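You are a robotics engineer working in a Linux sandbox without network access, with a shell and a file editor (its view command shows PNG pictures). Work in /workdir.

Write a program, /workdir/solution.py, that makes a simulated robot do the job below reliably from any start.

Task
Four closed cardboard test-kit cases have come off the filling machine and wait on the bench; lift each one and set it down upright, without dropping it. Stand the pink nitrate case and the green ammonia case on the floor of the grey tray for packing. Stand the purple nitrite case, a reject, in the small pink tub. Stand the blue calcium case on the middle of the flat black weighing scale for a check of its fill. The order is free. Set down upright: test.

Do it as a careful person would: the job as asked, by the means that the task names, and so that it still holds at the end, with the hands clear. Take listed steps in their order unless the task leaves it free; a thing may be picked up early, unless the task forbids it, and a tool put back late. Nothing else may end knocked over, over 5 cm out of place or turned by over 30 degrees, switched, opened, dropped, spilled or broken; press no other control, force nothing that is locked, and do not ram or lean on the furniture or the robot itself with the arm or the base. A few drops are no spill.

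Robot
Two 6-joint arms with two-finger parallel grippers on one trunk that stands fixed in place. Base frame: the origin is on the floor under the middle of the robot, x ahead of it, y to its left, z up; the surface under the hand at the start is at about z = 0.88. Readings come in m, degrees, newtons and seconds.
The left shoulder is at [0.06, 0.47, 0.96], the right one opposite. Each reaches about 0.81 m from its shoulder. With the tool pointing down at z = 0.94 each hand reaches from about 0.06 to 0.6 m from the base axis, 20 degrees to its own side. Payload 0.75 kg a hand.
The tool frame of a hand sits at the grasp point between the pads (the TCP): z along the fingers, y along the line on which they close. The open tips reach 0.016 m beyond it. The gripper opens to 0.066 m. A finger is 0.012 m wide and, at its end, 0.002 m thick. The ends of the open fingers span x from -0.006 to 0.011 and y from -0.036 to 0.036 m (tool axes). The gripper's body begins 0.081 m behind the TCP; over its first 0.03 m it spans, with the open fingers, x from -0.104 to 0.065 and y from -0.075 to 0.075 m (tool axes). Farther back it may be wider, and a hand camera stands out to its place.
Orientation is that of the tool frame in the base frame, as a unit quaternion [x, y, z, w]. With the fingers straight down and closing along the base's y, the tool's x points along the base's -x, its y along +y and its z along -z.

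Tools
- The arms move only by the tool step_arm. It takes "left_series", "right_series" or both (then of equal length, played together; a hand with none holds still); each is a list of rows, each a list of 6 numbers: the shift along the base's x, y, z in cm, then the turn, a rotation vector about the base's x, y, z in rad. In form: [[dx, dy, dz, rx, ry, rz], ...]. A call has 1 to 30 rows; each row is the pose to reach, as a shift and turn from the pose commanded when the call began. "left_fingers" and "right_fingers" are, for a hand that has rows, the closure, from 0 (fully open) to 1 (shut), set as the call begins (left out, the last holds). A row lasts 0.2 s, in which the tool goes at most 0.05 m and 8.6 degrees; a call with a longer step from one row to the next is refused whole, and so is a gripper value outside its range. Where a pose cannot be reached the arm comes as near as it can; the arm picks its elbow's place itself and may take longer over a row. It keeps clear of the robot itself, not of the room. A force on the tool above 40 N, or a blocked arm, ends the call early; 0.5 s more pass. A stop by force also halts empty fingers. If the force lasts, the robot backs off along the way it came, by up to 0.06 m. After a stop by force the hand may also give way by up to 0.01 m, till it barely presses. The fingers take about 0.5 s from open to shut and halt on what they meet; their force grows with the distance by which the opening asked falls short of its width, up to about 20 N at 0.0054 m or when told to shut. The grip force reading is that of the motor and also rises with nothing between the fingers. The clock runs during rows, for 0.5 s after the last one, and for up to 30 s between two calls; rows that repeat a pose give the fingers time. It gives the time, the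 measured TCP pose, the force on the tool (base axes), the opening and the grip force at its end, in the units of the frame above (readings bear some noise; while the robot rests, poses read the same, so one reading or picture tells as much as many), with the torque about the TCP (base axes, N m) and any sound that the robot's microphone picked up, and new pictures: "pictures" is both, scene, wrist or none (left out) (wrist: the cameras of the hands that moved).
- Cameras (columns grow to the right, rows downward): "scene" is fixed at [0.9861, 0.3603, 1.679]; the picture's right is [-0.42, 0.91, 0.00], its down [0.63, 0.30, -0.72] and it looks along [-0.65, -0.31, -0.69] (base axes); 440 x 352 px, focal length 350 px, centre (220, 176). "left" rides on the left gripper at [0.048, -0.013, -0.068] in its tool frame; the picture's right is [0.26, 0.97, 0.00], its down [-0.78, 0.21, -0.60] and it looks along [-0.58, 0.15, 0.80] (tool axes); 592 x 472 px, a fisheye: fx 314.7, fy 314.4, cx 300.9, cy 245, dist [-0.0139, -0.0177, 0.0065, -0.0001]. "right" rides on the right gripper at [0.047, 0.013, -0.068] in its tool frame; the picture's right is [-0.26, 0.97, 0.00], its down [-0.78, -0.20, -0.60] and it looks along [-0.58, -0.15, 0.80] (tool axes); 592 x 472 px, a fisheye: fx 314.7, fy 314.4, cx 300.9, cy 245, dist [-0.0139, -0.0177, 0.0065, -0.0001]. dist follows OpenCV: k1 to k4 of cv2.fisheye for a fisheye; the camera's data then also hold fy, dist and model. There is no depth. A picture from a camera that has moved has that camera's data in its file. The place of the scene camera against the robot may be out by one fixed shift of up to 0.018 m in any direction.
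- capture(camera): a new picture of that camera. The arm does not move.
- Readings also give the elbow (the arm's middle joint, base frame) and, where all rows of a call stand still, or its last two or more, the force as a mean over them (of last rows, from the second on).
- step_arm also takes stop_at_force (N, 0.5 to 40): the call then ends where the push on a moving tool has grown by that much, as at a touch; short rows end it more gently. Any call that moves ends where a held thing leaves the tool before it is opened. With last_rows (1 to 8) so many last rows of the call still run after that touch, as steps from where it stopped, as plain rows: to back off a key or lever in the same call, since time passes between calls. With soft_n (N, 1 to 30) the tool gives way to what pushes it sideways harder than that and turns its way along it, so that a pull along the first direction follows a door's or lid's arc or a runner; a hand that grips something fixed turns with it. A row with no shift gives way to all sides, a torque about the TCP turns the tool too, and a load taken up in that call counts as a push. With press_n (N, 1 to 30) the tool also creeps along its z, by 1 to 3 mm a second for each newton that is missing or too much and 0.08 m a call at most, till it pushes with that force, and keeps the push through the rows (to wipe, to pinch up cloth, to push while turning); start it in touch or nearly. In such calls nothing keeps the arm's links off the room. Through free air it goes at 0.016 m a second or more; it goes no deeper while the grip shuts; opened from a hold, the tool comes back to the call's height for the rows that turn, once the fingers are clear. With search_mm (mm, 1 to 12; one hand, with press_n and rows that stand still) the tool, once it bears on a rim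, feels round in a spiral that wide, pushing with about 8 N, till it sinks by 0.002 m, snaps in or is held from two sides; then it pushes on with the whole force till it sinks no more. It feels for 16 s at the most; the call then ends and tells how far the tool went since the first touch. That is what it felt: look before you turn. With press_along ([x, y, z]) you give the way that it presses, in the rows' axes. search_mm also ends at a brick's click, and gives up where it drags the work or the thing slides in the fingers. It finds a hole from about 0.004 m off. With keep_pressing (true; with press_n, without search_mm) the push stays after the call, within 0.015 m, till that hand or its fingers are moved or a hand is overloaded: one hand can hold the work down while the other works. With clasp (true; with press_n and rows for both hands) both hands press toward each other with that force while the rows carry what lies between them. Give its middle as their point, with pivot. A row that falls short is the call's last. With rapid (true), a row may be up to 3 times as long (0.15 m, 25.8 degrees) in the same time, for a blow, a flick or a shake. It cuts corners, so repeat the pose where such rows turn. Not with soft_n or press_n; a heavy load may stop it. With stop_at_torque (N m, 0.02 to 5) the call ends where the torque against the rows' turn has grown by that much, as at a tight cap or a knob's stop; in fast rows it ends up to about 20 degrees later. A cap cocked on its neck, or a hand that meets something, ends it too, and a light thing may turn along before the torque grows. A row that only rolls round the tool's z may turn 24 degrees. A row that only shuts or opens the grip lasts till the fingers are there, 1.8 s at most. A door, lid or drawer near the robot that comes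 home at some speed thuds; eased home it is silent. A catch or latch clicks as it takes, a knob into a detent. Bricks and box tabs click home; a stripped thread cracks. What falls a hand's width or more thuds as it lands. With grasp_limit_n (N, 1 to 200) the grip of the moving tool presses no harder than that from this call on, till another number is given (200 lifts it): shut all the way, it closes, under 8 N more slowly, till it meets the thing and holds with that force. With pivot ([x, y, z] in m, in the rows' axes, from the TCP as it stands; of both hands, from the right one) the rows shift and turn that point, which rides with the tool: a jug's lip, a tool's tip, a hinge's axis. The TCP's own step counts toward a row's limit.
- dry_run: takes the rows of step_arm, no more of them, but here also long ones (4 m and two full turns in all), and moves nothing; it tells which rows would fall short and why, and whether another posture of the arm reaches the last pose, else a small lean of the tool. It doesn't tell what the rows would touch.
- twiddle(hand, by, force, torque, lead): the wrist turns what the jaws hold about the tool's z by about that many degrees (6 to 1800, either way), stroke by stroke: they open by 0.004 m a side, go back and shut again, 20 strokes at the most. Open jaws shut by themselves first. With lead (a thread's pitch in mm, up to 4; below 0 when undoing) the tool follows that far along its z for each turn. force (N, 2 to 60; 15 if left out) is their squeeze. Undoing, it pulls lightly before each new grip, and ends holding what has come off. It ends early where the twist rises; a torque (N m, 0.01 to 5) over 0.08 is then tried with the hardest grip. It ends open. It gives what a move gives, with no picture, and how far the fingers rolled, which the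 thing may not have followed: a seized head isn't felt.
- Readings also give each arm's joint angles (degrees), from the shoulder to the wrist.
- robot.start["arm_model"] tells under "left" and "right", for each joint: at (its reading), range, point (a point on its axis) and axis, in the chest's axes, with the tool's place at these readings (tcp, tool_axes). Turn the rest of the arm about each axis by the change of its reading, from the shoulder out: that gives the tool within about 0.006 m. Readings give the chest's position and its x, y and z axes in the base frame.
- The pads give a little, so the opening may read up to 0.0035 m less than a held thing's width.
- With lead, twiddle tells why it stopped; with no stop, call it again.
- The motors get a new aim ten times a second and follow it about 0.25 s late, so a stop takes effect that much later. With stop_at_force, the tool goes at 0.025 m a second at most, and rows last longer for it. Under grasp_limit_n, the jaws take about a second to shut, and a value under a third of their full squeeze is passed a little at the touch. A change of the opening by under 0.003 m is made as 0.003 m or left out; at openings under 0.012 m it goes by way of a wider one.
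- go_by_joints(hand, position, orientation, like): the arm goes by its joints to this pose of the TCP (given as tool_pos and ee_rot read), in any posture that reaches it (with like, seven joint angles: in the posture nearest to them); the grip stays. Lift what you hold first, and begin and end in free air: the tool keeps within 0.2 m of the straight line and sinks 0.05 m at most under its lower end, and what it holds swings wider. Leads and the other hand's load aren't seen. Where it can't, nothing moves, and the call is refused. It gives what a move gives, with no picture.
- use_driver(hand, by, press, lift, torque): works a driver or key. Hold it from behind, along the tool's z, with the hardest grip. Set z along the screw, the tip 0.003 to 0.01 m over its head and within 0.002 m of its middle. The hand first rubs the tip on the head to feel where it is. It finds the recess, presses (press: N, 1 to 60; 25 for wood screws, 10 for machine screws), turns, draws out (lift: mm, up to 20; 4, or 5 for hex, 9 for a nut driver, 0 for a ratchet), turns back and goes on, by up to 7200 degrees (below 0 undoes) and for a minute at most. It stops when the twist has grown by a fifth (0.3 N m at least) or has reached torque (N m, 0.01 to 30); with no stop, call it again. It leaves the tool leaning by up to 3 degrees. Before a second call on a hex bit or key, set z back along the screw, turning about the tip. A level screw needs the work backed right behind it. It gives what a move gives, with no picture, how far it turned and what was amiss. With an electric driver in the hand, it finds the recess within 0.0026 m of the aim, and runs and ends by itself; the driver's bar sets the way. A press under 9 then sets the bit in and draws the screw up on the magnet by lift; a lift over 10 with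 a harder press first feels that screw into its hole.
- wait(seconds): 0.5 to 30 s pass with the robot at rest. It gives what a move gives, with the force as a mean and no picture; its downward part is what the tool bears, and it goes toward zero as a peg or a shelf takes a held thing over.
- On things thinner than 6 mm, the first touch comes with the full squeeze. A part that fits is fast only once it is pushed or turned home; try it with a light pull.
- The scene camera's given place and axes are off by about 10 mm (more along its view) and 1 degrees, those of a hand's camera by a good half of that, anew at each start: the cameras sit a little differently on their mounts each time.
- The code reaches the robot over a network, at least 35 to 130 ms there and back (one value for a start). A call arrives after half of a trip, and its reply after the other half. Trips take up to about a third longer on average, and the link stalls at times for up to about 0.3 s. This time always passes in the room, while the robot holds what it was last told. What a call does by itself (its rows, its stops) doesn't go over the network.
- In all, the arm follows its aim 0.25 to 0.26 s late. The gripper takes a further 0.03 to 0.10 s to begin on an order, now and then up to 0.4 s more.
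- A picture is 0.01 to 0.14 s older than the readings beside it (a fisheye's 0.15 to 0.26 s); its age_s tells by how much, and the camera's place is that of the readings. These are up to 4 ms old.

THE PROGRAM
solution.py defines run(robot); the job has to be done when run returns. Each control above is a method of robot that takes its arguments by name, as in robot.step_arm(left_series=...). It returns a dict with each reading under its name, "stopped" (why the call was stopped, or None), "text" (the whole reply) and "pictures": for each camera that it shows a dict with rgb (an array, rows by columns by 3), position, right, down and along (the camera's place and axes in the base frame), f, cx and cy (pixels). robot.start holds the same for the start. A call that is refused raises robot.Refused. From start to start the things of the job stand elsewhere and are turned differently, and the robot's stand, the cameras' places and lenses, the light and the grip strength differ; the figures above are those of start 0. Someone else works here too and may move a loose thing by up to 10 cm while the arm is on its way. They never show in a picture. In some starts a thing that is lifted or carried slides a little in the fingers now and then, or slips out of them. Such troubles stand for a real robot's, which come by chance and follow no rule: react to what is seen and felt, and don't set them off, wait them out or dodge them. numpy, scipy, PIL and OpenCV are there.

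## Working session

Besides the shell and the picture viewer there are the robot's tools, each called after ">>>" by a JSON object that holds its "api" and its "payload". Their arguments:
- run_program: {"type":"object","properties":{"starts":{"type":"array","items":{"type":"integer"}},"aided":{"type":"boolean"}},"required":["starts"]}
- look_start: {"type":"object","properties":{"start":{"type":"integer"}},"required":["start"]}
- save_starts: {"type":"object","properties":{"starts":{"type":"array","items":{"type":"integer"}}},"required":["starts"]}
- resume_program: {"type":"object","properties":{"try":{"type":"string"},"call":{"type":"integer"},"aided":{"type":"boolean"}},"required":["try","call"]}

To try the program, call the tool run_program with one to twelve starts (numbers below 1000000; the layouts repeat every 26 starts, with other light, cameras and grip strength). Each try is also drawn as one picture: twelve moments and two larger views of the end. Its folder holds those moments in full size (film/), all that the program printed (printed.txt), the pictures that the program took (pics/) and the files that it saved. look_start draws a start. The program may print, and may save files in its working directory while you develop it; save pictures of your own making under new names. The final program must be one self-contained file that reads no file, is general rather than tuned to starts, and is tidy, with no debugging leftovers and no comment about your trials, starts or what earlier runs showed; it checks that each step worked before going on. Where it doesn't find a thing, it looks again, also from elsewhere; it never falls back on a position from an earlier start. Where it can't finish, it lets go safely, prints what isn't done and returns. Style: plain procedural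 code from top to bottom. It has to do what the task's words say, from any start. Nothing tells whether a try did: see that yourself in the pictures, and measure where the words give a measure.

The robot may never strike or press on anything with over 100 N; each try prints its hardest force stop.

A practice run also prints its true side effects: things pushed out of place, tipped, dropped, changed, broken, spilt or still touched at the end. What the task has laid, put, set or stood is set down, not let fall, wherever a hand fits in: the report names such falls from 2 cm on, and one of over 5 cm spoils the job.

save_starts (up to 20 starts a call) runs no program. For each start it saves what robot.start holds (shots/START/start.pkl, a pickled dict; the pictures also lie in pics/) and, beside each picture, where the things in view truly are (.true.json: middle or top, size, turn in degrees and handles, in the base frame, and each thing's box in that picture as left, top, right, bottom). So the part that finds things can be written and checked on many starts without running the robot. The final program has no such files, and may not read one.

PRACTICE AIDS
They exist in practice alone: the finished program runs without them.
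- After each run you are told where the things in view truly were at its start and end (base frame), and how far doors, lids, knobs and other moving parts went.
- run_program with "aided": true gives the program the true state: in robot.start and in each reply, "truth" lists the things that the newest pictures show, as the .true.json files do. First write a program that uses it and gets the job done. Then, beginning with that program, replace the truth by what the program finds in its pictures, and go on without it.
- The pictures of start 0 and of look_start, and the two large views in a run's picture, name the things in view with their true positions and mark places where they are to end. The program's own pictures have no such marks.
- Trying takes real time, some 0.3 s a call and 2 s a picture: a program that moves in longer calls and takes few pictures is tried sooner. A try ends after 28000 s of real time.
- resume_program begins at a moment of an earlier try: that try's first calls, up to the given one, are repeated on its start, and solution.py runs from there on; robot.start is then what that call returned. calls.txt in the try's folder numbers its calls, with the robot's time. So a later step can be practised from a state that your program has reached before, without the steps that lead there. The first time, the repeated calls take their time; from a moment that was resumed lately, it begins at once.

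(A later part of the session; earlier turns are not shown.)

View /workdir/runs/030_start311/film.png

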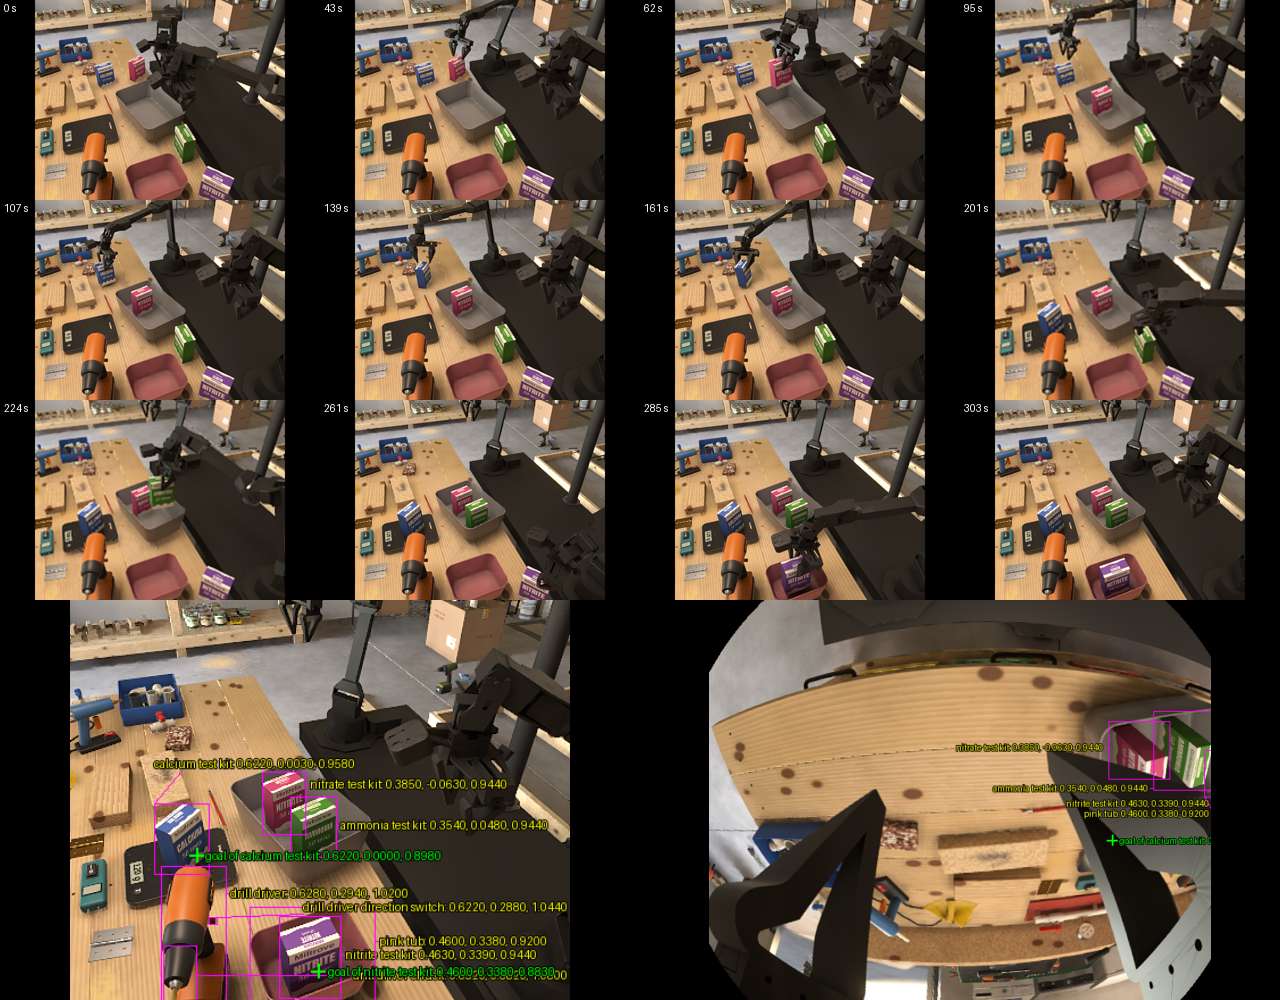

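View /workdir/tmp/ends_286_311.png

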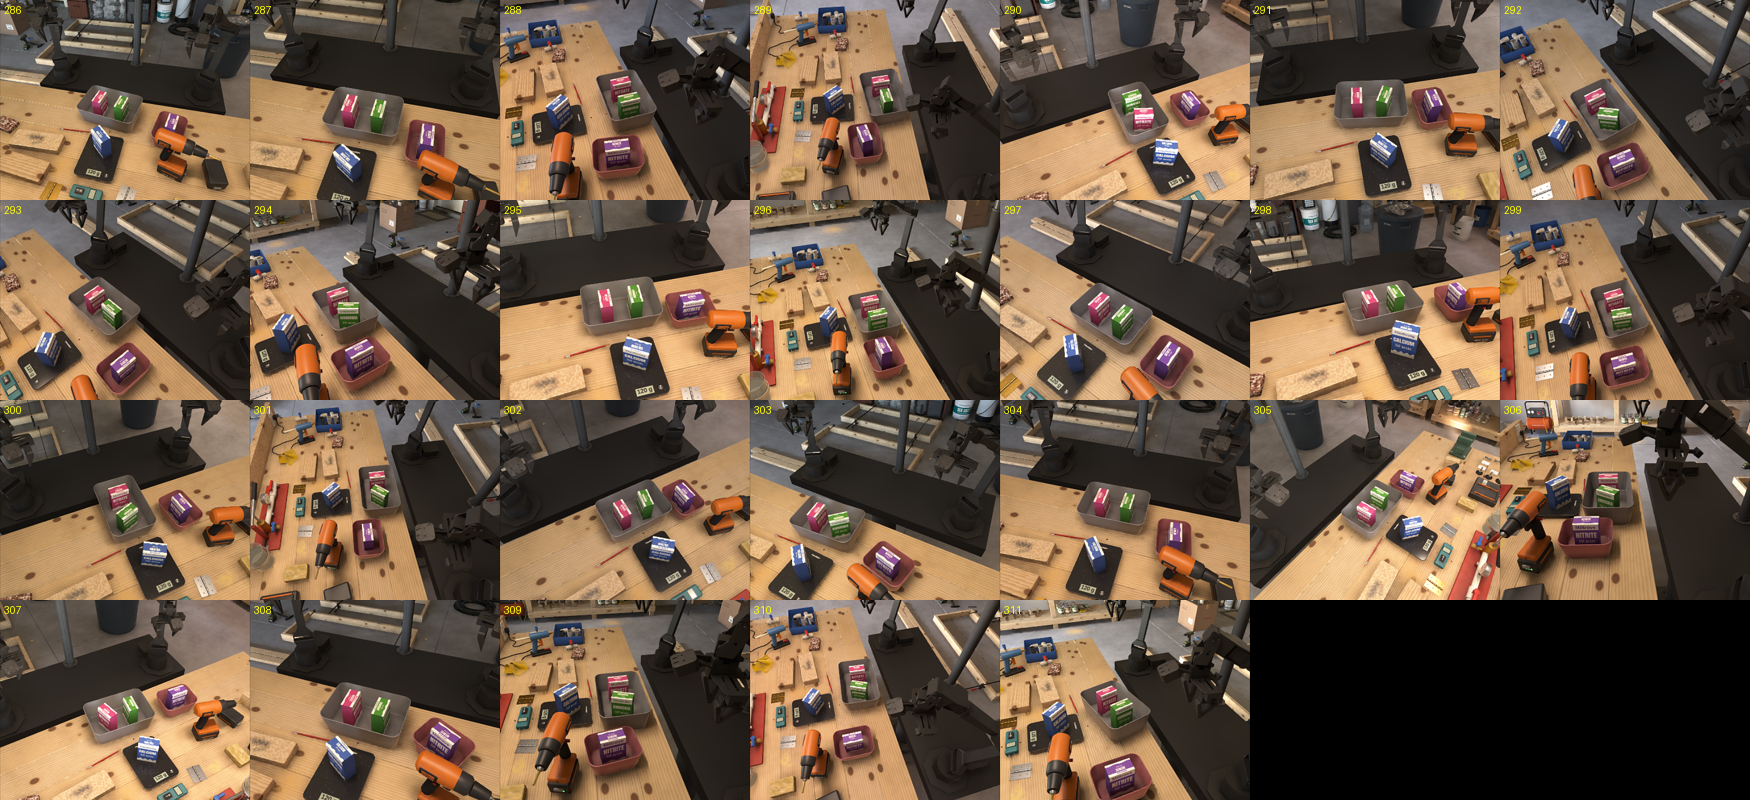

